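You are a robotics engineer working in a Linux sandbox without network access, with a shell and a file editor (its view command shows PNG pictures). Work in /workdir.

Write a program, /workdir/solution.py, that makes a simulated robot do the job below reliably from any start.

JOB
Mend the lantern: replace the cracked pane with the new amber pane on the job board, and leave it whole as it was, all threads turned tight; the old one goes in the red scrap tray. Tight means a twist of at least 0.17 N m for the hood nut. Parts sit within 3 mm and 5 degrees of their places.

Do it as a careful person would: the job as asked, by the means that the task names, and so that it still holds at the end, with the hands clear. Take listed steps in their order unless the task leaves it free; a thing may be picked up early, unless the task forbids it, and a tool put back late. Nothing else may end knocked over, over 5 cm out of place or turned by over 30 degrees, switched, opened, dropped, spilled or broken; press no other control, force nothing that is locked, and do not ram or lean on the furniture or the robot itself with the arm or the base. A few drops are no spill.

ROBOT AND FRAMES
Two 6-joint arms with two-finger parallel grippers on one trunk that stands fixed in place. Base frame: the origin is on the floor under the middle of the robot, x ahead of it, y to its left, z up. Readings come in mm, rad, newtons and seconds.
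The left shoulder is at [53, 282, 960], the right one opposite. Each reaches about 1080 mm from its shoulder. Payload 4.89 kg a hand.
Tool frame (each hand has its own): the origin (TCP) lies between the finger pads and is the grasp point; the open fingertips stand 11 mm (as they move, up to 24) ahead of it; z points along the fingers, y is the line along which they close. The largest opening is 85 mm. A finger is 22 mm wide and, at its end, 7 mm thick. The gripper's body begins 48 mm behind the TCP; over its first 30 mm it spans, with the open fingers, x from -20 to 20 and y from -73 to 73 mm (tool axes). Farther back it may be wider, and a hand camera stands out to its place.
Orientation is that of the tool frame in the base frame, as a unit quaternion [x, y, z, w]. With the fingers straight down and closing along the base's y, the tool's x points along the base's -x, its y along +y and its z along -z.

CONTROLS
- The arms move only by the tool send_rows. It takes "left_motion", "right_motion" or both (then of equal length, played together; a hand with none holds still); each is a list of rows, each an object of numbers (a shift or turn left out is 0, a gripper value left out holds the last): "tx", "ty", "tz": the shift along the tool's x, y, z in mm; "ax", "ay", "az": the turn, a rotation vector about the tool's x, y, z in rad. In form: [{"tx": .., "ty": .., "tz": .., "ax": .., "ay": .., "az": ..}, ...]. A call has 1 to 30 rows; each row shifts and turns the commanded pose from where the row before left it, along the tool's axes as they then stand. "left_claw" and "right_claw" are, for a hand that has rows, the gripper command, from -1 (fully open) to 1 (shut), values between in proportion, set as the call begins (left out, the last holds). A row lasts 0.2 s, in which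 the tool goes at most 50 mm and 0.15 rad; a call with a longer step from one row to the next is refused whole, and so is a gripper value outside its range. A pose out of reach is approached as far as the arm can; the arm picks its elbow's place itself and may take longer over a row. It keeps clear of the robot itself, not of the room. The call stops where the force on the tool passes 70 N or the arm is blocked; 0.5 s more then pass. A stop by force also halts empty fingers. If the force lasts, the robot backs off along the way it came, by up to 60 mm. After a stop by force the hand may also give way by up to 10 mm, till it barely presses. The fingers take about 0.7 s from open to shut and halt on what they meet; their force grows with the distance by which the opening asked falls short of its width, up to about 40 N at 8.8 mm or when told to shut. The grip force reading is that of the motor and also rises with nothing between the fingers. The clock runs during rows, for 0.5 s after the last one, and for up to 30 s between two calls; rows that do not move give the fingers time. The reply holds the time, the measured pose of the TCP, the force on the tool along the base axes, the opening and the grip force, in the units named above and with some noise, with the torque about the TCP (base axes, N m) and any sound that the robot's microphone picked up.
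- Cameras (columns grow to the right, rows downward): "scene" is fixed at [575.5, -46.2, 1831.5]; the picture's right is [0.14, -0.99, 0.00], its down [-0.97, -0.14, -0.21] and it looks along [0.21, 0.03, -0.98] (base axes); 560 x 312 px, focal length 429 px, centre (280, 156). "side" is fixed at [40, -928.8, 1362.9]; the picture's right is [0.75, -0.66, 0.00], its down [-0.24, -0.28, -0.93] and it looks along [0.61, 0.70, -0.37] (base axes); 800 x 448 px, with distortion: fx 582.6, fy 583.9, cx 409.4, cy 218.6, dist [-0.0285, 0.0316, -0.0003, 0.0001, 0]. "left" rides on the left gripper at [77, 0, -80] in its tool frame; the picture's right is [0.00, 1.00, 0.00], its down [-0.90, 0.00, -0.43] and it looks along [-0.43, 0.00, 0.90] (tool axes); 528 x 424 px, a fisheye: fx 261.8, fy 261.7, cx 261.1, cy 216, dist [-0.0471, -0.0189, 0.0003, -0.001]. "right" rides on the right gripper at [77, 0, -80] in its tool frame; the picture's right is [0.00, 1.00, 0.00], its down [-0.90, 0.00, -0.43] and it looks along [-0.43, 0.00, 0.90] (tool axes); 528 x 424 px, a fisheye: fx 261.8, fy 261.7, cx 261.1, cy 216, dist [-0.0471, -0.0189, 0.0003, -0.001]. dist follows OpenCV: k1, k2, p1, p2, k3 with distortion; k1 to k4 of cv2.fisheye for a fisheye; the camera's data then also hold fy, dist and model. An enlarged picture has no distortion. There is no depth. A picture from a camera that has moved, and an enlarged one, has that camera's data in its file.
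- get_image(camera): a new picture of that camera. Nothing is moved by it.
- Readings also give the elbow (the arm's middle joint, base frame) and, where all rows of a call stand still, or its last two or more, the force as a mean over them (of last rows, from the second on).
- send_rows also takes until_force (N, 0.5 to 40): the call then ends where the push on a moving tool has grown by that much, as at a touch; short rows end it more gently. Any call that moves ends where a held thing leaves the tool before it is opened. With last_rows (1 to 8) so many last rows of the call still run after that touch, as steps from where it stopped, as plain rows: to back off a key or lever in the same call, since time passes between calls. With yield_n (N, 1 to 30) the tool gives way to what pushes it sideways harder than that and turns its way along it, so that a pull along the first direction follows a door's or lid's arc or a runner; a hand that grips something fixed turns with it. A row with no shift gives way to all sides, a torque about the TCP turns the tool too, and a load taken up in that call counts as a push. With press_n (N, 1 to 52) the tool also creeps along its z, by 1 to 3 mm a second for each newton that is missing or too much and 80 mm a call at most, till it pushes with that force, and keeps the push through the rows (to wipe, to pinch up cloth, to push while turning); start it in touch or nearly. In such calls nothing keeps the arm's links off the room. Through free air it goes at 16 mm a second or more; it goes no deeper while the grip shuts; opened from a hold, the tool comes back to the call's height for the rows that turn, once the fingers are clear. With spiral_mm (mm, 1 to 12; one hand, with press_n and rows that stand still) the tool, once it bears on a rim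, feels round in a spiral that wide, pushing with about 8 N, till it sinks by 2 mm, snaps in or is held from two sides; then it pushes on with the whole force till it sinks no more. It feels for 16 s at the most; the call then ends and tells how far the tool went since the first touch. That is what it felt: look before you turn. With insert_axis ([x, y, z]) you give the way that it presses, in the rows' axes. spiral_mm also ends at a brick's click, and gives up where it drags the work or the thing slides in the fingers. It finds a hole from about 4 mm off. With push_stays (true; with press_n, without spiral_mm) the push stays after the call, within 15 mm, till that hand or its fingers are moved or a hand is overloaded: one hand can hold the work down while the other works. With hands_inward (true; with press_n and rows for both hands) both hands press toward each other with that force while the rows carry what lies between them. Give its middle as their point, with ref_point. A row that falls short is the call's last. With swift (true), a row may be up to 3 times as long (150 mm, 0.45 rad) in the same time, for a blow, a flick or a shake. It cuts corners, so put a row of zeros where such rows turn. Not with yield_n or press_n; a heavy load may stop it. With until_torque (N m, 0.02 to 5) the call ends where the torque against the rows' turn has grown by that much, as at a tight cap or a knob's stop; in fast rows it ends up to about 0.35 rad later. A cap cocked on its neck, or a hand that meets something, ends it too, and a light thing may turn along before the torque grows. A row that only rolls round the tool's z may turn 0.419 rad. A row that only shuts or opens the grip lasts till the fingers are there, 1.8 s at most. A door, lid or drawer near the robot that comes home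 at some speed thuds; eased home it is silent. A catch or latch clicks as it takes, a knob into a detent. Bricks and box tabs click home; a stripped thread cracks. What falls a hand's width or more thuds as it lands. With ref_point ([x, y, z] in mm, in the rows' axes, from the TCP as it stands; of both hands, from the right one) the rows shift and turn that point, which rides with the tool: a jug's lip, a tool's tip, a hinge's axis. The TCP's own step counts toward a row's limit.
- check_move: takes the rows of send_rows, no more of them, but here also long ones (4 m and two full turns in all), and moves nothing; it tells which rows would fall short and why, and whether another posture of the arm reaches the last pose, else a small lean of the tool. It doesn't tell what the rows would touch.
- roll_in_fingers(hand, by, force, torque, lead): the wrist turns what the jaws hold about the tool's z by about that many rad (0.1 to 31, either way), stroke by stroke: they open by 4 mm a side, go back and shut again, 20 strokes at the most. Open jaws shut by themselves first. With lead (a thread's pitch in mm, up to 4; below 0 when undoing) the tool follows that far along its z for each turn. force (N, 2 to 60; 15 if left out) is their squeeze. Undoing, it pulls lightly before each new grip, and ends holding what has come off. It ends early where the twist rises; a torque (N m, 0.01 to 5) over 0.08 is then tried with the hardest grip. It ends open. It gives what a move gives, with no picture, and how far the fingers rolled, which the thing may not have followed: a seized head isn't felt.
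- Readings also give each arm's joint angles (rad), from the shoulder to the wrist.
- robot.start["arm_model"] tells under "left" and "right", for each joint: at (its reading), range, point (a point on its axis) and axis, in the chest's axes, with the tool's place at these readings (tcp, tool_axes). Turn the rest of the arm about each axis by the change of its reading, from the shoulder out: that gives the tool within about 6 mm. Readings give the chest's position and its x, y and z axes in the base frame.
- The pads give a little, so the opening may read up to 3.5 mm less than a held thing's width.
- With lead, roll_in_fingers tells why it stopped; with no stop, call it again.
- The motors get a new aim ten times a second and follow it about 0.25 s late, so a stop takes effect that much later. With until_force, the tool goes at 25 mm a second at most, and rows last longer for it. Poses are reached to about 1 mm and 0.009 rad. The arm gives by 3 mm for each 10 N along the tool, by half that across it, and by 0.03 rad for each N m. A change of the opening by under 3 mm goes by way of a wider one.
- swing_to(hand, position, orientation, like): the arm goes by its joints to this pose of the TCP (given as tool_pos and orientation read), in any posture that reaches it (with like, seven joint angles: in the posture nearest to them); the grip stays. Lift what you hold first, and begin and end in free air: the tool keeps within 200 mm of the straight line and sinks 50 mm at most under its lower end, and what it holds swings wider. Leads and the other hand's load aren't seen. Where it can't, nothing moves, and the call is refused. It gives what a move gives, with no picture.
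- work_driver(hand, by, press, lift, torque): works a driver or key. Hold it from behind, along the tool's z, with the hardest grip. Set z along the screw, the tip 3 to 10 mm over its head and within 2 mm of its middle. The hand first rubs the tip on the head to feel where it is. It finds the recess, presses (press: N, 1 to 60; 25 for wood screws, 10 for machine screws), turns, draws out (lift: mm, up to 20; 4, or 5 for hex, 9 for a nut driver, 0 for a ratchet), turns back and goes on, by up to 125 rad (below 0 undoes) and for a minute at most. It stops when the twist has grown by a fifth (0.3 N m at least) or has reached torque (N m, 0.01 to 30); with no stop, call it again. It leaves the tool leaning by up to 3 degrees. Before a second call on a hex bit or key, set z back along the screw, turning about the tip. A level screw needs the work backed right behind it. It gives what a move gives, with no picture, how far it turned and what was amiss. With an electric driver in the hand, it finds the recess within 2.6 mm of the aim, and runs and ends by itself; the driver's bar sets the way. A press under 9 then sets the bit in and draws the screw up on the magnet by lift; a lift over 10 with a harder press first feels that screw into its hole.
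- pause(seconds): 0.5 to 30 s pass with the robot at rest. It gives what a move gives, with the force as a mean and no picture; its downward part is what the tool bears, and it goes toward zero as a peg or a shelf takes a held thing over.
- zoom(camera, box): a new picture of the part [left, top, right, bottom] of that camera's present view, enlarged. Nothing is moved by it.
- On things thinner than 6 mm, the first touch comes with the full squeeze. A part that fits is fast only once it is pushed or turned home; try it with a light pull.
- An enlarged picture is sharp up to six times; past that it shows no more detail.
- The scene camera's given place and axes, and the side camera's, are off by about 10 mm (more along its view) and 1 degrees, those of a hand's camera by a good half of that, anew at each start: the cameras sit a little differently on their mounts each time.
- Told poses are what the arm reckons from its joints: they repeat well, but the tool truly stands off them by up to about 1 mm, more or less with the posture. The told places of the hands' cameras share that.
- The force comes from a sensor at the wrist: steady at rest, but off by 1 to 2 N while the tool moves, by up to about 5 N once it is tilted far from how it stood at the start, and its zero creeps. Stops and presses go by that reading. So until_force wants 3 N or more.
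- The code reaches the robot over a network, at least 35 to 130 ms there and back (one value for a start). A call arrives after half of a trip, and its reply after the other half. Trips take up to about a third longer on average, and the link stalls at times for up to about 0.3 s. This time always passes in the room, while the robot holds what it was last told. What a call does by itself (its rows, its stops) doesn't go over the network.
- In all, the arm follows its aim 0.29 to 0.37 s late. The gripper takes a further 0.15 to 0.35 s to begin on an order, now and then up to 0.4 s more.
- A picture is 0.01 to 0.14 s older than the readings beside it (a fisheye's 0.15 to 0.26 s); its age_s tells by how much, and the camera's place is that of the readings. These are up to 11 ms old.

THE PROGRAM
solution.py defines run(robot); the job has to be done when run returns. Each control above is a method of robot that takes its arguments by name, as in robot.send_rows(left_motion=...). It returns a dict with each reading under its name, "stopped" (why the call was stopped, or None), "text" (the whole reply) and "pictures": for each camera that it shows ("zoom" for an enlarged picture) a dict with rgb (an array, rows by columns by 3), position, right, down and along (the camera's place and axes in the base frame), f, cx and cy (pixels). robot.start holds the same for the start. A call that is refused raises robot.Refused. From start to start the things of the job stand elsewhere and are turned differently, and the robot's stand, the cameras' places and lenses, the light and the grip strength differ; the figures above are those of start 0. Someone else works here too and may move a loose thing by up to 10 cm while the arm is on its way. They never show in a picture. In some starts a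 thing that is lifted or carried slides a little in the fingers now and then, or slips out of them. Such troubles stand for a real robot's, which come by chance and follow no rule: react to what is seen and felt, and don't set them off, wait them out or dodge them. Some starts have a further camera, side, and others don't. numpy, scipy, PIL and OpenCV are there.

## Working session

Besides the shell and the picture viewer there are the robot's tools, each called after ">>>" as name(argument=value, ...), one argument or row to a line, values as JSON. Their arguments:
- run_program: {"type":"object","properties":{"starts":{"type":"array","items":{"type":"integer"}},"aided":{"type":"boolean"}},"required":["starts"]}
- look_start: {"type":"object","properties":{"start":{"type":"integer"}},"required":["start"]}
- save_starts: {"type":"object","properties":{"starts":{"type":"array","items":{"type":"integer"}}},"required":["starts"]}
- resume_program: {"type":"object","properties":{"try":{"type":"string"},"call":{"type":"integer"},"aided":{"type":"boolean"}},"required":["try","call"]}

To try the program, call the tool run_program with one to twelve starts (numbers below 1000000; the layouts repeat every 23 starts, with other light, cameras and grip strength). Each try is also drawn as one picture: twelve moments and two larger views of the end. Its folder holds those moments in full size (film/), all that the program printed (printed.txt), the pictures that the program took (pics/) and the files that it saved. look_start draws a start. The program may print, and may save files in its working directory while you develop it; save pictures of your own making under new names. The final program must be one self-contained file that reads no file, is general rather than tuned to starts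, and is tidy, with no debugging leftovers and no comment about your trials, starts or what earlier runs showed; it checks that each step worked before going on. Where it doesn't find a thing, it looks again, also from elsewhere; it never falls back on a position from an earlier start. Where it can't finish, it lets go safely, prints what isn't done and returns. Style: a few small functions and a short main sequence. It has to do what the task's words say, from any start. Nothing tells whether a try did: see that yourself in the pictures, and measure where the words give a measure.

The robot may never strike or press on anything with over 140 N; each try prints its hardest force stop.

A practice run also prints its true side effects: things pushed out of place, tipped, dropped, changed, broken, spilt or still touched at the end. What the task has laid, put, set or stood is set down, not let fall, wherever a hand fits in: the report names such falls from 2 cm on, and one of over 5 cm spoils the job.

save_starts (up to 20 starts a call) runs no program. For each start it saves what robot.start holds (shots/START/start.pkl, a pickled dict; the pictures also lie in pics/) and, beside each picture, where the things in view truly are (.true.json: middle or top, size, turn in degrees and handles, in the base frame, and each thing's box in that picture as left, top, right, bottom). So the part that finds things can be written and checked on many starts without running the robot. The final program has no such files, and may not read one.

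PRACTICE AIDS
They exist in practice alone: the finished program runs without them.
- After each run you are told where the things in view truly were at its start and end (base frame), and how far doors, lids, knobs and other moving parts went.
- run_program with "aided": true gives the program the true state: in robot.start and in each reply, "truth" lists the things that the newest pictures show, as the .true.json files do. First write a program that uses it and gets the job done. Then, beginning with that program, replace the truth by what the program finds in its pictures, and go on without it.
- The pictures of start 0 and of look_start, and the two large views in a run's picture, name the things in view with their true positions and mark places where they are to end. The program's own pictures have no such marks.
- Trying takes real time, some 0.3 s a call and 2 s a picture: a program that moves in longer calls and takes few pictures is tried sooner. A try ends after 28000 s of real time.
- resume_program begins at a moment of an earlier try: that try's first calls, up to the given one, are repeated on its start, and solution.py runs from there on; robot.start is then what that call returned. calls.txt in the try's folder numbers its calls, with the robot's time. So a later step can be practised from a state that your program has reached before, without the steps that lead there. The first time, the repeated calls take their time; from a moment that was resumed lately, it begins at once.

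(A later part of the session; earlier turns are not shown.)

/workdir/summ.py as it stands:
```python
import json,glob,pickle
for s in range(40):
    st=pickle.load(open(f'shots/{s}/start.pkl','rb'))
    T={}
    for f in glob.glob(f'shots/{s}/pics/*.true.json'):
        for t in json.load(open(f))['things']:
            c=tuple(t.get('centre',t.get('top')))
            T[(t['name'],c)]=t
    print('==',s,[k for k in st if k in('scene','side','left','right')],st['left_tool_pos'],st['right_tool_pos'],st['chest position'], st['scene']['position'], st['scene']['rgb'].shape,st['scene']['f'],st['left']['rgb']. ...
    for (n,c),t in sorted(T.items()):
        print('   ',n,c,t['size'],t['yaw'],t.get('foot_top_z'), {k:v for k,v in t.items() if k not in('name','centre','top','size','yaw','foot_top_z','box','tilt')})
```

```bash
cd /workdir; sed -i "s/    T={}/    T={}; st.update(st['pictures'])/" summ.py; python3 summ.py | head -310
```

```text
== 0 ['scene', 'right', 'left', 'side'] [649.3, 257.2, 1099.0] [513.8, -225.1, 1147.1] [0.1, 0.0, 959.9] [ 575.5  -46.2 1831.5] (312, 560, 3) 428.6 (424, 528, 3) 261.8 fisheye
    amber pane (825.0, 0.0, 828.0) [88.0, 4.0, 115.0] 0.0 [771.0, 886.0] {}
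    amber pane (825.0, 100.0, 828.0) [88.0, 4.0, 115.0] 0.0 [771.0, 886.0] {}
    amber pane (865.0, 250.0, 812.0) [88.0, 4.0, 115.0] -90.0 [755.0, 870.0] {}
    brass keeper (825.0, 50.0, 892.0) [120.0, 120.0, 10.0] -90.0 [887.0, 897.0] {}
    cracked pane (775.0, 50.0, 828.0) [88.0, 4.0, 115.0] -90.0 [771.0, 886.0] {}
    hood nut (775.0, 100.0, 908.0) [25.0, 25.0, 14.0] -90.0 [901.0, 915.0] {}
    hood nut (875.0, 0.0, 908.0) [25.0, 25.0, 14.0] -90.0 [901.0, 915.0] {}
    job board (795.0, 50.0, 755.0) [840.0, 330.0, 31.0] -90.0 [740.0, 771.0] {}
    lantern frame (824.0, 50.0, 830.0) [130.0, 132.0, 151.0] -90.0 [755.0, 906.0] {}
    lantern hood (825.0, 50.0, 923.0) [132.0, 132.0, 53.0] -90.0 [897.0, 950.0] {}
    red scrap tray (845.0, -240.0, 759.0) [160.0, 140.0] -90.0 None {}
== 1 ['scene', 'right', 'left', 'side'] [622.4, 260.6, 1121.4] [506.9, -239.0, 1110.3] [0.0, 0.0, 960.1] [ 514.3  -27.  1824.8] (312, 560, 3) 428.6 (424, 528, 3) 261.8 fisheye
    amber pane (825.0, -50.0, 828.0) [88.0, 4.0, 115.0] 0.0 [771.0, 886.0] {}
    amber pane (825.0, 50.0, 828.0) [88.0, 4.0, 115.0] 0.0 [771.0, 886.0] {}
    amber pane (865.0, 200.0, 812.0) [88.0, 4.0, 115.0] -90.0 [755.0, 870.0] {}
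    brass keeper (825.0, 0.0, 892.0) [120.0, 120.0, 10.0] -90.0 [887.0, 897.0] {}
    cracked pane (775.0, 0.0, 828.0) [88.0, 4.0, 115.0] -90.0 [771.0, 886.0] {}
    hood nut (775.0, 50.0, 908.0) [25.0, 25.0, 14.0] -90.0 [901.0, 915.0] {}
    hood nut (875.0, -50.0, 908.0) [25.0, 25.0, 14.0] -90.0 [901.0, 915.0] {}
    lantern hood (825.0, 0.0, 923.0) [132.0, 132.0, 53.0] -90.0 [897.0, 950.0] {}
    red scrap tray (845.0, -290.0, 759.0) [160.0, 140.0] -90.0 None {}
== 2 ['scene', 'right', 'left', 'side'] [542.9, 256.3, 1160.8] [514.7, -222.1, 1114.1] [-0.1, -0.1, 960.1] [ 616.  -392.4 1808. ] (312, 560, 3) 372.6 (424, 528, 3) 261.8 fisheye
    amber pane (825.0, -50.0, 828.0) [88.0, 4.0, 115.0] 0.0 [771.0, 886.0] {}
    amber pane (825.0, 50.0, 828.0) [88.0, 4.0, 115.0] 0.0 [771.0, 886.0] {}
    amber pane (865.0, 200.0, 812.0) [88.0, 4.0, 115.0] -90.0 [755.0, 870.0] {}
    brass keeper (825.0, 0.0, 892.0) [120.0, 120.0, 10.0] -90.0 [887.0, 897.0] {}
    cracked pane (775.0, 0.0, 828.0) [88.0, 4.0, 115.0] -90.0 [771.0, 886.0] {}
    hood nut (775.0, 50.0, 908.0) [25.0, 25.0, 14.0] -90.0 [901.0, 915.0] {}
    hood nut (875.0, -50.0, 908.0) [25.0, 25.0, 14.0] -90.0 [901.0, 915.0] {}
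    lantern hood (825.0, 0.0, 923.0) [132.0, 132.0, 53.0] -90.0 [897.0, 950.0] {}
    red scrap tray (845.0, -290.0, 759.0) [160.0, 140.0] -90.0 None {}
== 3 ['scene', 'right', 'left', 'side'] [597.6, 297.5, 1157.6] [527.9, -187.6, 1135.7] [0.2, -0.1, 960.1] [ 376.2 -230.3 2072. ] (312, 560, 3) 428.6 (424, 528, 3) 261.8 fisheye
    amber pane (825.0, 0.0, 828.0) [88.0, 4.0, 115.0] 0.0 [771.0, 886.0] {}
    amber pane (825.0, 100.0, 828.0) [88.0, 4.0, 115.0] 0.0 [771.0, 886.0] {}
    amber pane (865.0, 250.0, 812.0) [88.0, 4.0, 115.0] -90.0 [755.0, 870.0] {}
    brass keeper (825.0, 50.0, 892.0) [120.0, 120.0, 10.0] -90.0 [887.0, 897.0] {}
    cracked pane (775.0, 50.0, 828.0) [88.0, 4.0, 115.0] -90.0 [771.0, 886.0] {}
    hood nut (775.0, 100.0, 908.0) [25.0, 25.0, 14.0] -90.0 [901.0, 915.0] {}
    hood nut (875.0, 0.0, 908.0) [25.0, 25.0, 14.0] -90.0 [901.0, 915.0] {}
    lantern hood (825.0, 50.0, 923.0) [132.0, 132.0, 53.0] -90.0 [897.0, 950.0] {}
    red scrap tray (845.0, -240.0, 759.0) [160.0, 140.0] -90.0 None {}
== 4 ['scene', 'right', 'left', 'side'] [535.6, 165.5, 1178.5] [541.7, -264.2, 1169.7] [0.1, -0.0, 960.0] [ 614.6   -4.5 1816.2] (312, 560, 3) 356.3 (424, 528, 3) 261.8 fisheye
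    amber pane (825.0, -50.0, 828.0) [88.0, 4.0, 115.0] 0.0 [771.0, 886.0] {}
    amber pane (825.0, 50.0, 828.0) [88.0, 4.0, 115.0] 0.0 [771.0, 886.0] {}
    amber pane (865.0, 200.0, 812.0) [88.0, 4.0, 115.0] -90.0 [755.0, 870.0] {}
    brass keeper (825.0, 0.0, 892.0) [120.0, 120.0, 10.0] -90.0 [887.0, 897.0] {}
    cracked pane (775.0, 0.0, 828.0) [88.0, 4.0, 115.0] -90.0 [771.0, 886.0] {}
    hood nut (775.0, 50.0, 908.0) [25.0, 25.0, 14.0] -90.0 [901.0, 915.0] {}
    hood nut (875.0, -50.0, 908.0) [25.0, 25.0, 14.0] -90.0 [901.0, 915.0] {}
    lantern hood (825.0, 0.0, 923.0) [132.0, 132.0, 53.0] -90.0 [897.0, 950.0] {}
    red scrap tray (845.0, -290.0, 759.0) [160.0, 140.0] -90.0 None {}
== 5 ['scene', 'right', 'left', 'side'] [625.2, 286.2, 1101.7] [490.1, -272.0, 1157.7] [0.1, 0.1, 960.1] [ 453.4 -370.7 2144.4] (312, 560, 3) 428.6 (424, 528, 3) 261.8 fisheye
    amber pane (825.0, -50.0, 828.0) [88.0, 4.0, 115.0] 0.0 [771.0, 886.0] {}
    amber pane (825.0, 50.0, 828.0) [88.0, 4.0, 115.0] 0.0 [771.0, 886.0] {}
    amber pane (865.0, 200.0, 812.0) [88.0, 4.0, 115.0] -90.0 [755.0, 870.0] {}
    brass keeper (825.0, 0.0, 892.0) [120.0, 120.0, 10.0] -90.0 [887.0, 897.0] {}
    cracked pane (775.0, 0.0, 828.0) [88.0, 4.0, 115.0] -90.0 [771.0, 886.0] {}
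    hood nut (775.0, 50.0, 908.0) [25.0, 25.0, 14.0] -90.0 [901.0, 915.0] {}
    hood nut (875.0, -50.0, 908.0) [25.0, 25.0, 14.0] -90.0 [901.0, 915.0] {}
    lantern hood (825.0, 0.0, 923.0) [132.0, 132.0, 53.0] -90.0 [897.0, 950.0] {}
    red scrap tray (845.0, -290.0, 759.0) [160.0, 140.0] -90.0 None {}
== 6 ['scene', 'right', 'left', 'side'] [520.5, 208.4, 1167.0] [567.6, -188.2, 1133.6] [-0.2, 0.0, 960.0] [ 581.9 -309.6 1800.7] (312, 560, 3) 402.3 (424, 528, 3) 261.8 fisheye
    amber pane (825.0, -50.0, 828.0) [88.0, 4.0, 115.0] 0.0 [771.0, 886.0] {}
    amber pane (825.0, 50.0, 828.0) [88.0, 4.0, 115.0] 0.0 [771.0, 886.0] {}
    amber pane (865.0, 200.0, 812.0) [88.0, 4.0, 115.0] -90.0 [755.0, 870.0] {}
    brass keeper (825.0, 0.0, 892.0) [120.0, 120.0, 10.0] -90.0 [887.0, 897.0] {}
    cracked pane (775.0, 0.0, 828.0) [88.0, 4.0, 115.0] -90.0 [771.0, 886.0] {}
    hood nut (775.0, 50.0, 908.0) [25.0, 25.0, 14.0] -90.0 [901.0, 915.0] {}
    hood nut (875.0, -50.0, 908.0) [25.0, 25.0, 14.0] -90.0 [901.0, 915.0] {}
    lantern hood (825.0, 0.0, 923.0) [132.0, 132.0, 53.0] -90.0 [897.0, 950.0] {}
    red scrap tray (845.0, -290.0, 759.0) [160.0, 140.0] -90.0 None {}
== 7 ['scene', 'right', 'left', 'side'] [533.2, 172.2, 1131.2] [566.0, -232.1, 1143.8] [-0.0, -0.0, 960.0] [ 416.1 -327.7 2163.4] (312, 560, 3) 428.6 (424, 528, 3) 261.8 fisheye
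    amber pane (825.0, -100.0, 828.0) [88.0, 4.0, 115.0] 0.0 [771.0, 886.0] {}
    amber pane (825.0, 0.0, 828.0) [88.0, 4.0, 115.0] 0.0 [771.0, 886.0] {}
    amber pane (865.0, 150.0, 812.0) [88.0, 4.0, 115.0] -90.0 [755.0, 870.0] {}
    brass keeper (825.0, -50.0, 892.0) [120.0, 120.0, 10.0] -90.0 [887.0, 897.0] {}
    cracked pane (775.0, -50.0, 828.0) [88.0, 4.0, 115.0] -90.0 [771.0, 886.0] {}
    hood nut (775.0, 0.0, 908.0) [25.0, 25.0, 14.0] -90.0 [901.0, 915.0] {}
    hood nut (875.0, -100.0, 908.0) [25.0, 25.0, 14.0] -90.0 [901.0, 915.0] {}
    lantern hood (825.0, -50.0, 923.0) [132.0, 132.0, 53.0] -90.0 [897.0, 950.0] {}
    red scrap tray (845.0, -340.0, 759.0) [160.0, 140.0] -90.0 None {}
== 8 ['scene', 'right', 'left', 'side'] [640.5, 298.4, 1088.9] [524.2, -198.8, 1169.5] [-0.1, 0.0, 960.0] [ 597.5  -59.5 1828. ] (312, 560, 3) 428.4 (424, 528, 3) 261.8 fisheye
    amber pane (825.0, -50.0, 828.0) [88.0, 4.0, 115.0] 0.0 [771.0, 886.0] {}
    amber pane (825.0, 50.0, 828.0) [88.0, 4.0, 115.0] 0.0 [771.0, 886.0] {}
    amber pane (865.0, 200.0, 812.0) [88.0, 4.0, 115.0] -90.0 [755.0, 870.0] {}
    brass keeper (825.0, 0.0, 892.0) [120.0, 120.0, 10.0] -90.0 [887.0, 897.0] {}
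    cracked pane (775.0, 0.0, 828.0) [88.0, 4.0, 115.0] -90.0 [771.0, 886.0] {}
    hood nut (775.0, 50.0, 908.0) [25.0, 25.0, 14.0] -90.0 [901.0, 915.0] {}
    hood nut (875.0, -50.0, 908.0) [25.0, 25.0, 14.0] -90.0 [901.0, 915.0] {}
    lantern hood (825.0, 0.0, 923.0) [132.0, 132.0, 53.0] -90.0 [897.0, 950.0] {}
    red scrap tray (845.0, -290.0, 759.0) [160.0, 140.0] -90.0 None {}
== 9 ['scene', 'right', 'left', 'side'] [510.6, 232.3, 1177.9] [587.7, -257.9, 1145.6] [0.0, -0.0, 960.0] [ 508.5 -119.9 1863.5] (312, 560, 3) 428.6 (424, 528, 3) 261.8 fisheye
    amber pane (825.0, -100.0, 828.0) [88.0, 4.0, 115.0] 0.0 [771.0, 886.0] {}
    amber pane (865.0, 150.0, 812.0) [88.0, 4.0, 115.0] -90.0 [755.0, 870.0] {}
    brass keeper (825.0, -50.0, 892.0) [120.0, 120.0, 10.0] -90.0 [887.0, 897.0] {}
    cracked pane (775.0, -50.0, 828.0) [88.0, 4.0, 115.0] -90.0 [771.0, 886.0] {}
    hood nut (775.0, 0.0, 908.0) [25.0, 25.0, 14.0] -90.0 [901.0, 915.0] {}
    hood nut (875.0, -100.0, 908.0) [25.0, 25.0, 14.0] -90.0 [901.0, 915.0] {}
    lantern hood (825.0, -50.0, 923.0) [132.0, 132.0, 53.0] -90.0 [897.0, 950.0] {}
    red scrap tray (845.0, -340.0, 759.0) [160.0, 140.0] -90.0 None {}
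== 10 ['scene', 'right', 'left', 'side'] [528.7, 186.1, 1159.5] [524.6, -196.8, 1116.1] [0.0, 0.1, 959.9] [ 399.7 -629.  1459.4] (312, 560, 3) 365.7 (424, 528, 3) 261.8 fisheye
    amber pane (825.0, -50.0, 828.0) [88.0, 4.0, 115.0] 0.0 [771.0, 886.0] {}
    amber pane (825.0, 50.0, 828.0) [88.0, 4.0, 115.0] 0.0 [771.0, 886.0] {}
    amber pane (865.0, 200.0, 812.0) [88.0, 4.0, 115.0] -90.0 [755.0, 870.0] {}
    brass keeper (825.0, 0.0, 892.0) [120.0, 120.0, 10.0] -90.0 [887.0, 897.0] {}
    cracked pane (775.0, 0.0, 828.0) [88.0, 4.0, 115.0] -90.0 [771.0, 886.0] {}
    hood nut (775.0, 50.0, 908.0) [25.0, 25.0, 14.0] -90.0 [901.0, 915.0] {}
    hood nut (875.0, -50.0, 908.0) [25.0, 25.0, 14.0] -90.0 [901.0, 915.0] {}
    lantern hood (825.0, 0.0, 923.0) [132.0, 132.0, 53.0] -90.0 [897.0, 950.0] {}
    red scrap tray (845.0, -290.0, 759.0) [160.0, 140.0] -90.0 None {}
== 11 ['scene', 'right', 'left', 'side'] [510.2, 231.8, 1115.2] [558.9, -247.1, 1102.6] [-0.2, 0.1, 960.0] [ 534.4 -717.3 1470.1] (312, 560, 3) 350.0 (424, 528, 3) 261.8 fisheye
    amber pane (825.0, -50.0, 828.0) [88.0, 4.0, 115.0] 0.0 [771.0, 886.0] {}
    amber pane (825.0, 50.0, 828.0) [88.0, 4.0, 115.0] 0.0 [771.0, 886.0] {}
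    amber pane (865.0, 200.0, 812.0) [88.0, 4.0, 115.0] -90.0 [755.0, 870.0] {}
    brass keeper (825.0, 0.0, 892.0) [120.0, 120.0, 10.0] -90.0 [887.0, 897.0] {}
    cracked pane (775.0, 0.0, 828.0) [88.0, 4.0, 115.0] -90.0 [771.0, 886.0] {}
    hood nut (775.0, 50.0, 908.0) [25.0, 25.0, 14.0] -90.0 [901.0, 915.0] {}
    hood nut (875.0, -50.0, 908.0) [25.0, 25.0, 14.0] -90.0 [901.0, 915.0] {}
    lantern hood (825.0, 0.0, 923.0) [132.0, 132.0, 53.0] -90.0 [897.0, 950.0] {}
    red scrap tray (845.0, -290.0, 759.0) [160.0, 140.0] -90.0 None {}
    scrap tray (845.0, -290.0, 770.0) [170.0, 150.0, 30.0] -90.0 [755.0, 785.0] {}
== 12 ['scene', 'right', 'left', 'side'] [530.2, 183.6, 1129.5] [544.6, -280.0, 1074.5] [-0.0, 0.1, 959.9] [ 461.1 -476.8 2129. ] (312, 560, 3) 428.6 (424, 528, 3) 261.8 fisheye
    amber pane (825.0, -50.0, 828.0) [88.0, 4.0, 115.0] 0.0 [771.0, 886.0] {}
    amber pane (825.0, 50.0, 828.0) [88.0, 4.0, 115.0] 0.0 [771.0, 886.0] {}
    amber pane (865.0, 200.0, 812.0) [88.0, 4.0, 115.0] -90.0 [755.0, 870.0] {}
    brass keeper (825.0, 0.0, 892.0) [120.0, 120.0, 10.0] -90.0 [887.0, 897.0] {}
    cracked pane (775.0, 0.0, 828.0) [88.0, 4.0, 115.0] -90.0 [771.0, 886.0] {}
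    hood nut (775.0, 50.0, 908.0) [25.0, 25.0, 14.0] -90.0 [901.0, 915.0] {}
    hood nut (875.0, -50.0, 908.0) [25.0, 25.0, 14.0] -90.0 [901.0, 915.0] {}
    lantern hood (825.0, 0.0, 923.0) [132.0, 132.0, 53.0] -90.0 [897.0, 950.0] {}
    red scrap tray (845.0, -290.0, 759.0) [160.0, 140.0] -90.0 None {}
    scrap tray (845.0, -290.0, 770.0) [170.0, 150.0, 30.0] -90.0 [755.0, 785.0] {}
== 13 ['scene', 'right', 'left', 'side'] [539.8, 287.4, 1088.5] [672.3, -367.3, 1095.1] [0.0, 0.2, 960.0] [ 517.9   38.1 1822.4] (312, 560, 3) 386.4 (424, 528, 3) 261.8 fisheye
    amber pane (825.0, -50.0, 828.0) [88.0, 4.0, 115.0] 0.0 [771.0, 886.0] {}
    amber pane (865.0, 200.0, 812.0) [88.0, 4.0, 115.0] -90.0 [755.0, 870.0] {}
    brass keeper (825.0, 0.0, 892.0) [120.0, 120.0, 10.0] -90.0 [887.0, 897.0] {}
    cracked pane (775.0, 0.0, 828.0) [88.0, 4.0, 115.0] -90.0 [771.0, 886.0] {}
    hood nut (775.0, 50.0, 908.0) [25.0, 25.0, 14.0] -90.0 [901.0, 915.0] {}
    hood nut (875.0, -50.0, 908.0) [25.0, 25.0, 14.0] -90.0 [901.0, 915.0] {}
    lantern hood (825.0, 0.0, 923.0) [132.0, 132.0, 53.0] -90.0 [897.0, 950.0] {}
    red scrap tray (845.0, -290.0, 759.0) [160.0, 140.0] -90.0 None {}
    scrap tray (845.0, -290.0, 770.0) [170.0, 150.0, 30.0] -90.0 [755.0, 785.0] {}
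== 14 ['scene', 'right', 'left', 'side'] [525.5, 195.4, 1133.5] [521.4, -206.0, 1089.6] [0.0, -0.1, 960.1] [ 613.5  -42.5 1822.5] (312, 560, 3) 403.6 (424, 528, 3) 261.8 fisheye
    amber pane (825.0, -50.0, 828.0) [88.0, 4.0, 115.0] 0.0 [771.0, 886.0] {}
    amber pane (825.0, 50.0, 828.0) [88.0, 4.0, 115.0] 0.0 [771.0, 886.0] {}
    amber pane (865.0, 200.0, 812.0) [88.0, 4.0, 115.0] -90.0 [755.0, 870.0] {}
    brass keeper (825.0, 0.0, 892.0) [120.0, 120.0, 10.0] -90.0 [887.0, 897.0] {}
    cracked pane (775.0, 0.0, 828.0) [88.0, 4.0, 115.0] -90.0 [771.0, 886.0] {}
    hood nut (775.0, 50.0, 908.0) [25.0, 25.0, 14.0] -90.0 [901.0, 915.0] {}
    hood nut (875.0, -50.0, 908.0) [25.0, 25.0, 14.0] -90.0 [901.0, 915.0] {}
    lantern hood (825.0, 0.0, 923.0) [132.0, 132.0, 53.0] -90.0 [897.0, 950.0] {}
    red scrap tray (845.0, -290.0, 759.0) [160.0, 140.0] -90.0 None {}
== 15 ['scene', 'right', 'left', 'side'] [583.0, 239.5, 1116.2] [564.6, -236.2, 1127.7] [0.1, -0.1, 960.0] [ 531.4 -354.3 1826.1] (312, 560, 3) 415.8 (424, 528, 3) 261.8 fisheye
    amber pane (825.0, -100.0, 828.0) [88.0, 4.0, 115.0] 0.0 [771.0, 886.0] {}
    amber pane (825.0, 0.0, 828.0) [88.0, 4.0, 115.0] 0.0 [771.0, 886.0] {}
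    amber pane (865.0, 150.0, 812.0) [88.0, 4.0, 115.0] -90.0 [755.0, 870.0] {}
    brass keeper (825.0, -50.0, 892.0) [120.0, 120.0, 10.0] -90.0 [887.0, 897.0] {}
    cracked pane (775.0, -50.0, 828.0) [88.0, 4.0, 115.0] -90.0 [771.0, 886.0] {}
    hood nut (775.0, 0.0, 908.0) [25.0, 25.0, 14.0] -90.0 [901.0, 915.0] {}
    hood nut (875.0, -100.0, 908.0) [25.0, 25.0, 14.0] -90.0 [901.0, 915.0] {}
    lantern hood (825.0, -50.0, 923.0) [132.0, 132.0, 53.0] -90.0 [897.0, 950.0] {}
    red scrap tray (845.0, -340.0, 759.0) [160.0, 140.0] -90.0 None {}
== 16 ['scene', 'right', 'left', 'side'] [532.5, 293.5, 1098.8] [539.7, -152.0, 1137.5] [0.1, -0.2, 960.1] [ 605.4 -772.1 1409.1] (312, 560, 3) 355.3 (424, 528, 3) 261.8 fisheye
    amber pane (825.0, 0.0, 828.0) [88.0, 4.0, 115.0] 0.0 [771.0, 886.0] {}
    amber pane (825.0, 100.0, 828.0) [88.0, 4.0, 115.0] 0.0 [771.0, 886.0] {}
    amber pane (865.0, 250.0, 812.0) [88.0, 4.0, 115.0] -90.0 [755.0, 870.0] {}
    brass keeper (825.0, 50.0, 892.0) [120.0, 120.0, 10.0] -90.0 [887.0, 897.0] {}
    cracked pane (775.0, 50.0, 828.0) [88.0, 4.0, 115.0] -90.0 [771.0, 886.0] {}
    hood nut (775.0, 100.0, 908.0) [25.0, 25.0, 14.0] -90.0 [901.0, 915.0] {}
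    hood nut (875.0, 0.0, 908.0) [25.0, 25.0, 14.0] -90.0 [901.0, 915.0] {}
    lantern hood (825.0, 50.0, 923.0) [132.0, 132.0, 53.0] -90.0 [897.0, 950.0] {}
    red scrap tray (845.0, -240.0, 759.0) [160.0, 140.0] -90.0 None {}
== 17 ['scene', 'right', 'left', 'side'] [548.3, 283.1, 1159.5] [550.5, -104.0, 1140.4] [0.0, 0.1, 959.8] [ 566.2  150.  1786.5] (312, 560, 3) 374.4 (424, 528, 3) 261.8 fisheye
    amber pane (825.0, 50.0, 828.0) [88.0, 4.0, 115.0] 0.0 [771.0, 886.0] {}
    amber pane (825.0, 150.0, 828.0) [88.0, 4.0, 115.0] 0.0 [771.0, 886.0] {}
    amber pane (865.0, 300.0, 812.0) [88.0, 4.0, 115.0] -90.0 [755.0, 870.0] {}
    brass keeper (825.0, 100.0, 892.0) [120.0, 120.0, 10.0] -90.0 [887.0, 897.0] {}
    cracked pane (775.0, 100.0, 828.0) [88.0, 4.0, 115.0] -90.0 [771.0, 886.0] {}
    hood nut (775.0, 150.0, 908.0) [25.0, 25.0, 14.0] -90.0 [901.0, 915.0] {}
    hood nut (875.0, 50.0, 908.0) [25.0, 25.0, 14.0] -90.0 [901.0, 915.0] {}
    lantern hood (825.0, 100.0, 923.0) [132.0, 132.0, 53.0] -90.0 [897.0, 950.0] {}
    red scrap tray (845.0, -190.0, 759.0) [160.0, 140.0] -90.0 None {}
== 18 ['scene', 'right', 'left', 'side'] [548.8, 243.4, 1084.9] [587.8, -280.8, 1107.2] [0.1, 0.1, 960.2] [ 419.4 -921.6 1906.3] (312, 560, 3) 428.6 (424, 528, 3) 261.8 fisheye
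    amber pane (825.0, -100.0, 828.0) [88.0, 4.0, 115.0] 0.0 [771.0, 886.0] {}
    amber pane (865.0, 150.0, 812.0) [88.0, 4.0, 115.0] -90.0 [755.0, 870.0] {}
    brass keeper (825.0, -50.0, 892.0) [120.0, 120.0, 10.0] -90.0 [887.0, 897.0] {}
    cracked pane (775.0, -50.0, 828.0) [88.0, 4.0, 115.0] -90.0 [771.0, 886.0] {}
    hood nut (775.0, 0.0, 908.0) [25.0, 25.0, 14.0] -90.0 [901.0, 915.0] {}
    hood nut (875.0, -100.0, 908.0) [25.0, 25.0, 14.0] -90.0 [901.0, 915.0] {}
    lantern hood (825.0, -50.0, 923.0) [132.0, 132.0, 53.0] -90.0 [897.0, 950.0] {}
    red scrap tray (845.0, -340.0, 759.0) [160.0, 140.0] -90.0 None {}
    scrap tray (845.0, -340.0, 770.0) [170.0, 150.0, 30.0] -90.0 [755.0, 785.0] {}
== 19 ['scene', 'right', 'left', 'side'] [516.6, 219.4, 1150.2] [510.6, -231.4, 1154.1] [0.1, 0.0, 960.1] [ 536.3  -99.2 1823.5] (312, 560, 3) 428.6 (424, 528, 3) 261.8 fisheye
    amber pane (825.0, -50.0, 828.0) [88.0, 4.0, 115.0] 0.0 [771.0, 886.0] {}
    amber pane (825.0, 50.0, 828.0) [88.0, 4.0, 115.0] 0.0 [771.0, 886.0] {}
    amber pane (865.0, 200.0, 812.0) [88.0, 4.0, 115.0] -90.0 [755.0, 870.0] {}
    brass keeper (825.0, 0.0, 892.0) [120.0, 120.0, 10.0] -90.0 [887.0, 897.0] {}
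    cracked pane (775.0, 0.0, 828.0) [88.0, 4.0, 115.0] -90.0 [771.0, 886.0] {}
    hood nut (775.0, 50.0, 908.0) [25.0, 25.0, 14.0] -90.0 [901.0, 915.0] {}
    hood nut (875.0, -50.0, 908.0) [25.0, 25.0, 14.0] -90.0 [901.0, 915.0] {}
    lantern hood (825.0, 0.0, 923.0) [132.0, 132.0, 53.0] -90.0 [897.0, 950.0] {}
    red scrap tray (845.0, -290.0, 759.0) [160.0, 140.0] -90.0 None {}
== 20 ['scene', 'right', 'left', 'side'] [504.0, 246.8, 1144.3] [536.9, -160.1, 1108.2] [0.0, 0.0, 960.0] [ 514.4 -115.6 1849.3] (312, 560, 3) 428.6 (424, 528, 3) 261.8 fisheye
    amber pane (825.0, 50.0, 828.0) [88.0, 4.0, 115.0] 0.0 [771.0, 886.0] {}
    amber pane (825.0, 150.0, 828.0) [88.0, 4.0, 115.0] 0.0 [771.0, 886.0] {}
    amber pane (865.0, 300.0, 812.0) [88.0, 4.0, 115.0] -90.0 [755.0, 870.0] {}
    brass keeper (825.0, 100.0, 892.0) [120.0, 120.0, 10.0] -90.0 [887.0, 897.0] {}
    cracked pane (775.0, 100.0, 828.0) [88.0, 4.0, 115.0] -90.0 [771.0, 886.0] {}
    hood nut (775.0, 150.0, 908.0) [25.0, 25.0, 14.0] -90.0 [901.0, 915.0] {}
    hood nut (875.0, 50.0, 908.0) [25.0, 25.0, 14.0] -90.0 [901.0, 915.0] {}
    lantern hood (825.0, 100.0, 923.0) [132.0, 132.0, 53.0] -90.0 [897.0, 950.0] {}
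    red scrap tray (845.0, -190.0, 759.0) [160.0, 140.0] -90.0 None {}
== 21 ['scene', 'right', 'left', 'side'] [503.5, 245.9, 1091.6] [510.0, -232.4, 1152.6] [0.1, -0.0, 959.9] [ 527.  -262.4 1790.6] (312, 560, 3) 405.1 (424, 528, 3) 261.8 fisheye
    amber pane (825.0, -50.0, 828.0) [88.0, 4.0, 115.0] 0.0 [771.0, 886.0] {}
    amber pane (825.0, 50.0, 828.0) [88.0, 4.0, 115.0] 0.0 [771.0, 886.0] {}
    amber pane (865.0, 200.0, 812.0) [88.0, 4.0, 115.0] -90.0 [755.0, 870.0] {}
    brass keeper (825.0, 0.0, 892.0) [120.0, 120.0, 10.0] -90.0 [887.0, 897.0] {}
    cracked pane (775.0, 0.0, 828.0) [88.0, 4.0, 115.0] -90.0 [771.0, 886.0] {}
    hood nut (775.0, 50.0, 908.0) [25.0, 25.0, 14.0] -90.0 [901.0, 915.0] {}
    hood nut (875.0, -50.0, 908.0) [25.0, 25.0, 14.0] -90.0 [901.0, 915.0] {}
    lantern hood (825.0, 0.0, 923.0) [132.0, 132.0, 53.0] -90.0 [897.0, 950.0] {}
    red scrap tray (845.0, -290.0, 759.0) [160.0, 140.0] -90.0 None {}
== 22 ['scene', 'right', 'left', 'side'] [625.3, 263.2, 1071.5] [509.9, -233.6, 1174.0] [0.0, -0.0, 960.0] [ 553.6   33.1 1799. ] (312, 560, 3) 385.5 (424, 528, 3) 261.8 fisheye
    amber pane (825.0, -50.0, 828.0) [88.0, 4.0, 115.0] 0.0 [771.0, 886.0] {}
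    amber pane (825.0, 50.0, 828.0) [88.0, 4.0, 115.0] 0.0 [771.0, 886.0] {}
    amber pane (865.0, 200.0, 812.0) [88.0, 4.0, 115.0] -90.0 [755.0, 870.0] {}
    brass keeper (825.0, 0.0, 892.0) [120.0, 120.0, 10.0] -90.0 [887.0, 897.0] {}
    cracked pane (775.0, 0.0, 828.0) [88.0, 4.0, 115.0] -90.0 [771.0, 886.0] {}
    hood nut (775.0, 50.0, 908.0) [25.0, 25.0, 14.0] -90.0 [901.0, 915.0] {}
    hood nut (875.0, -50.0, 908.0) [25.0, 25.0, 14.0] -90.0 [901.0, 915.0] {}
    job board (795.0, 0.0, 755.0) [840.0, 330.0, 31.0] -90.0 [740.0, 771.0] {}
    lantern frame (824.0, 0.0, 830.0) [130.0, 132.0, 151.0] -90.0 [755.0, 906.0] {}
    lantern hood (825.0, 0.0, 923.0) [132.0, 132.0, 53.0] -90.0 [897.0, 950.0] {}
    red scrap tray (845.0, -290.0, 759.0) [160.0, 140.0] -90.0 None {}
== 23 ['scene', 'right', 'left', 'side'] [502.5, 248.8, 1160.6] [574.9, -205.8, 1116.8] [-0.0, -0.0, 959.9] [ 539.1 -296.6 1780.5] (312, 560, 3) 418.4 (424, 528, 3) 261.8 fisheye
    amber pane (825.0, 0.0, 828.0) [88.0, 4.0, 115.0] 0.0 [771.0, 886.0] {}
    amber pane (825.0, 100.0, 828.0) [88.0, 4.0, 115.0] 0.0 [771.0, 886.0] {}
    amber pane (865.0, 250.0, 812.0) [88.0, 4.0, 115.0] -90.0 [755.0, 870.0] {}
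    brass keeper (825.0, 50.0, 892.0) [120.0, 120.0, 10.0] -90.0 [887.0, 897.0] {}
    cracked pane (775.0, 50.0, 828.0) [88.0, 4.0, 115.0] -90.0 [771.0, 886.0] {}
    hood nut (775.0, 100.0, 908.0) [25.0, 25.0, 14.0] -90.0 [901.0, 915.0] {}
    hood nut (875.0, 0.0, 908.0) [25.0, 25.0, 14.0] -90.0 [901.0, 915.0] {}
    lantern hood (825.0, 50.0, 923.0) [132.0, 132.0, 53.0] -90.0 [897.0, 950.0] {}
    red scrap tray (845.0, -240.0, 759.0) [160.0, 140.0] -90.0 None {}
    scrap tray (845.0, -240.0, 770.0) [170.0, 150.0, 30.0] -90.0 [755.0, 785.0] {}
== 24 ['scene', 'right', 'left', 'side'] [520.1, 208.2, 1167.9] [527.6, -189.0, 1151.6] [0.1, -0.1, 960.1] [ 501.5 -680.4 1559.5] (312, 560, 3) 376.2 (424, 528, 3) 261.8 fisheye
    amber pane (825.0, -50.0, 828.0) [88.0, 4.0, 115.0] 0.0 [771.0, 886.0] {}
    amber pane (825.0, 50.0, 828.0) [88.0, 4.0, 115.0] 0.0 [771.0, 886.0] {}
    amber pane (865.0, 200.0, 812.0) [88.0, 4.0, 115.0] -90.0 [755.0, 870.0] {}
    brass keeper (825.0, 0.0, 892.0) [120.0, 120.0, 10.0] -90.0 [887.0, 897.0] {}
    cracked pane (775.0, 0.0, 828.0) [88.0, 4.0, 115.0] -90.0 [771.0, 886.0] {}
    hood nut (775.0, 50.0, 908.0) [25.0, 25.0, 14.0] -90.0 [901.0, 915.0] {}
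    hood nut (875.0, -50.0, 908.0) [25.0, 25.0, 14.0] -90.0 [901.0, 915.0] {}
    lantern hood (825.0, 0.0, 923.0) [132.0, 132.0, 53.0] -90.0 [897.0, 950.0] {}
    red scrap tray (845.0, -290.0, 759.0) [160.0, 140.0] -90.0 None {}
== 25 ['scene', 'right', 'left', 'side'] [517.9, 214.4, 1154.4] [645.4, -261.6, 1105.2] [0.0, -0.1, 960.1] [ 439.8 -311.4 2155.4] (312, 560, 3) 428.6 (424, 528, 3) 261.8 fisheye
    amber pane (825.0, -50.0, 828.0) [88.0, 4.0, 115.0] 0.0 [771.0, 886.0] {}
    amber pane (825.0, 50.0, 828.0) [88.0, 4.0, 115.0] 0.0 [771.0, 886.0] {}
    amber pane (865.0, 200.0, 812.0) [88.0, 4.0, 115.0] -90.0 [755.0, 870.0] {}
    brass keeper (825.0, 0.0, 892.0) [120.0, 120.0, 10.0] -90.0 [887.0, 897.0] {}
    cracked pane (775.0, 0.0, 828.0) [88.0, 4.0, 115.0] -90.0 [771.0, 886.0] {}
    hood nut (775.0, 50.0, 908.0) [25.0, 25.0, 14.0] -90.0 [901.0, 915.0] {}
    hood nut (875.0, -50.0, 908.0) [25.0, 25.0, 14.0] -90.0 [901.0, 915.0] {}
    lantern hood (825.0, 0.0, 923.0) [132.0, 132.0, 53.0] -90.0 [897.0, 950.0] {}
    red scrap tray (845.0, -290.0, 759.0) [160.0, 140.0] -90.0 None {}
    scrap tray (845.0, -290.0, 770.0) [170.0, 150.0, 30.0] -90.0 [755.0, 785.0] {}
== 26 ['scene', 'right', 'left', 'side'] [572.4, 330.9, 1079.5] [607.0, -218.0, 1070.9] [0.0, -0.1, 959.9] [ 596.  -212.  1774.8] (312, 560, 3) 413.4 (424, 528, 3) 261.8 fisheye
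    amber pane (825.0, 0.0, 828.0) [88.0, 4.0, 115.0] 0.0 [771.0, 886.0] {}
    amber pane (825.0, 100.0, 828.0) [88.0, 4.0, 115.0] 0.0 [771.0, 886.0] {}
    amber pane (865.0, 250.0, 812.0) [88.0, 4.0, 115.0] -90.0 [755.0, 870.0] {}
    brass keeper (825.0, 50.0, 892.0) [120.0, 120.0, 10.0] -90.0 [887.0, 897.0] {}
    cracked pane (775.0, 50.0, 828.0) [88.0, 4.0, 115.0] -90.0 [771.0, 886.0] {}
    hood nut (775.0, 100.0, 908.0) [25.0, 25.0, 14.0] -90.0 [901.0, 915.0] {}
    hood nut (875.0, 0.0, 908.0) [25.0, 25.0, 14.0] -90.0 [901.0, 915.0] {}
    lantern hood (825.0, 50.0, 923.0) [132.0, 132.0, 53.0] -90.0 [897.0, 950.0] {}
    red scrap tray (845.0, -240.0, 759.0) [160.0, 140.0] -90.0 None {}
    scrap tray (845.0, -240.0, 770.0) [170.0, 150.0, 30.0] -90.0 [755.0, 785.0] {}
== 27 ['scene', 'right', 'left', 'side'] [524.5, 196.8, 1105.3] [595.1, -328.8, 1095.8] [0.2, -0.0, 960.0] [ 485.3 -312.3 2121. ] (312, 560, 3) 428.6 (424, 528, 3) 261.8 fisheye
    amber pane (825.0, -50.0, 828.0) [88.0, 4.0, 115.0] 0.0 [771.0, 886.0] {}
    amber pane (825.0, 50.0, 828.0) [88.0, 4.0, 115.0] 0.0 [771.0, 886.0] {}
    amber pane (865.0, 200.0, 812.0) [88.0, 4.0, 115.0] -90.0 [755.0, 870.0] {}
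    brass keeper (825.0, 0.0, 892.0) [120.0, 120.0, 10.0] -90.0 [887.0, 897.0] {}
    cracked pane (775.0, 0.0, 828.0) [88.0, 4.0, 115.0] -90.0 [771.0, 886.0] {}
    hood nut (775.0, 50.0, 908.0) [25.0, 25.0, 14.0] -90.0 [901.0, 915.0] {}
    hood nut (875.0, -50.0, 908.0) [25.0, 25.0, 14.0] -90.0 [901.0, 915.0] {}
    lantern hood (825.0, 0.0, 923.0) [132.0, 132.0, 53.0] -90.0 [897.0, 950.0] {}
    red scrap tray (845.0, -290.0, 759.0) [160.0, 140.0] -90.0 None {}
    scrap tray (845.0, -290.0, 770.0) [170.0, 150.0, 30.0] -90.0 [755.0, 785.0] {}
== 28 ['scene', 'right', 'left', 'side'] [506.8, 239.9, 1096.3] [598.0, -264.4, 1122.7] [0.0, 0.1, 960.2] [ 599.8 -136.2 1838.9] (312, 560, 3) 428.6 (424, 528, 3) 261.8 fisheye
    amber pane (825.0, -50.0, 828.0) [88.0, 4.0, 115.0] 0.0 [771.0, 886.0] {}
    amber pane (825.0, 50.0, 828.0) [88.0, 4.0, 115.0] 0.0 [771.0, 886.0] {}
    amber pane (865.0, 200.0, 812.0) [88.0, 4.0, 115.0] -90.0 [755.0, 870.0] {}
    brass keeper (825.0, 0.0, 892.0) [120.0, 120.0, 10.0] -90.0 [887.0, 897.0] {}
    cracked pane (775.0, 0.0, 828.0) [88.0, 4.0, 115.0] -90.0 [771.0, 886.0] {}
    hood nut (775.0, 50.0, 908.0) [25.0, 25.0, 14.0] -90.0 [901.0, 915.0] {}
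    hood nut (875.0, -50.0, 908.0) [25.0, 25.0, 14.0] -90.0 [901.0, 915.0] {}
    lantern hood (825.0, 0.0, 923.0) [132.0, 132.0, 53.0] -90.0 [897.0, 950.0] {}
    red scrap tray (845.0, -290.0, 759.0) [160.0, 140.0] -90.0 None {}
    scrap tray (845.0, -290.0, 770.0) [170.0, 150.0, 30.0] -90.0 [755.0, 785.0] {}
== 29 ['scene', 'right', 'left', 'side'] [549.0, 241.8, 1094.9] [611.0, -255.7, 1086.3] [0.1, 0.1, 960.1] [ 455.   135.9 2135.1] (312, 560, 3) 428.6 (424, 528, 3) 261.8 fisheye
    amber pane (825.0, -50.0, 828.0) [88.0, 4.0, 115.0] 0.0 [771.0, 886.0] {}
    amber pane (825.0, 50.0, 828.0) [88.0, 4.0, 115.0] 0.0 [771.0, 886.0] {}
    amber pane (865.0, 200.0, 812.0) [88.0, 4.0, 115.0] -90.0 [755.0, 870.0] {}
    brass keeper (825.0, 0.0, 892.0) [120.0, 120.0, 10.0] -90.0 [887.0, 897.0] {}
    cracked pane (775.0, 0.0, 828.0) [88.0, 4.0, 115.0] -90.0 [771.0, 886.0] {}
    hood nut (775.0, 50.0, 908.0) [25.0, 25.0, 14.0] -90.0 [901.0, 915.0] {}
    hood nut (875.0, -50.0, 908.0) [25.0, 25.0, 14.0] -90.0 [901.0, 915.0] {}
    lantern hood (825.0, 0.0, 923.0) [132.0, 132.0, 53.0] -90.0 [897.0, 950.0] {}
    red scrap tray (845.0, -290.0, 759.0) [160.0, 140.0] -90.0 None {}Exception ignored on flushing sys.stdout:
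BrokenPipeError: [Errno 32] Broken pipe
```

```bash
cd /workdir; cat > mont.py <<'E'
import sys,cv2,numpy as np
def mont(files,out,cols=3,scale=1.0):
    ims=[cv2.imread(f) if isinstance(f,str) else f for f in files]
    ims=[cv2.resize(i,None,fx=scale,fy=scale,interpolation=cv2.INTER_AREA if scale<1 else cv2.INTER_CUBIC) for i in ims]
    h=max(i.shape[0] for i in ims);w=max(i.shape[1] for i in ims)
    rows=(len(ims)+cols-1)//cols
    M=np.zeros((rows*h,cols*w,3),np.uint8)
    for k,i in enumerate(ims):
        r,c=divmod(k,cols);M[r*h:r*h+i.shape[0],c*w:c*w+i.shape[1]]=i
        if isinstance(files[k],str): cv2.putText(M,files[k][-28:],(c*w+3,r*h+12),0,0.4,(0,255,0),1)
    cv2.imwrite(out,M)
if __name__=='__main__':
    mont(sys.argv[4:],sys.argv[1],int(sys.argv[2]),float(sys.argv[3]))
E
mkdir -p v; python3 mont.py v/a.png 3 1 $(for i in 0 1 2 3 4 5 6 7 8 9 10 11; do echo shots/$i/pics/000_scene.png; done); python3 mont.py v/b.png 3 1 $(for i in 12 13 14 15 16 17 18 19 20 21 22 24; do echo shots/$i/pics/000_scene.png; done)
```

```text
(no output)
```

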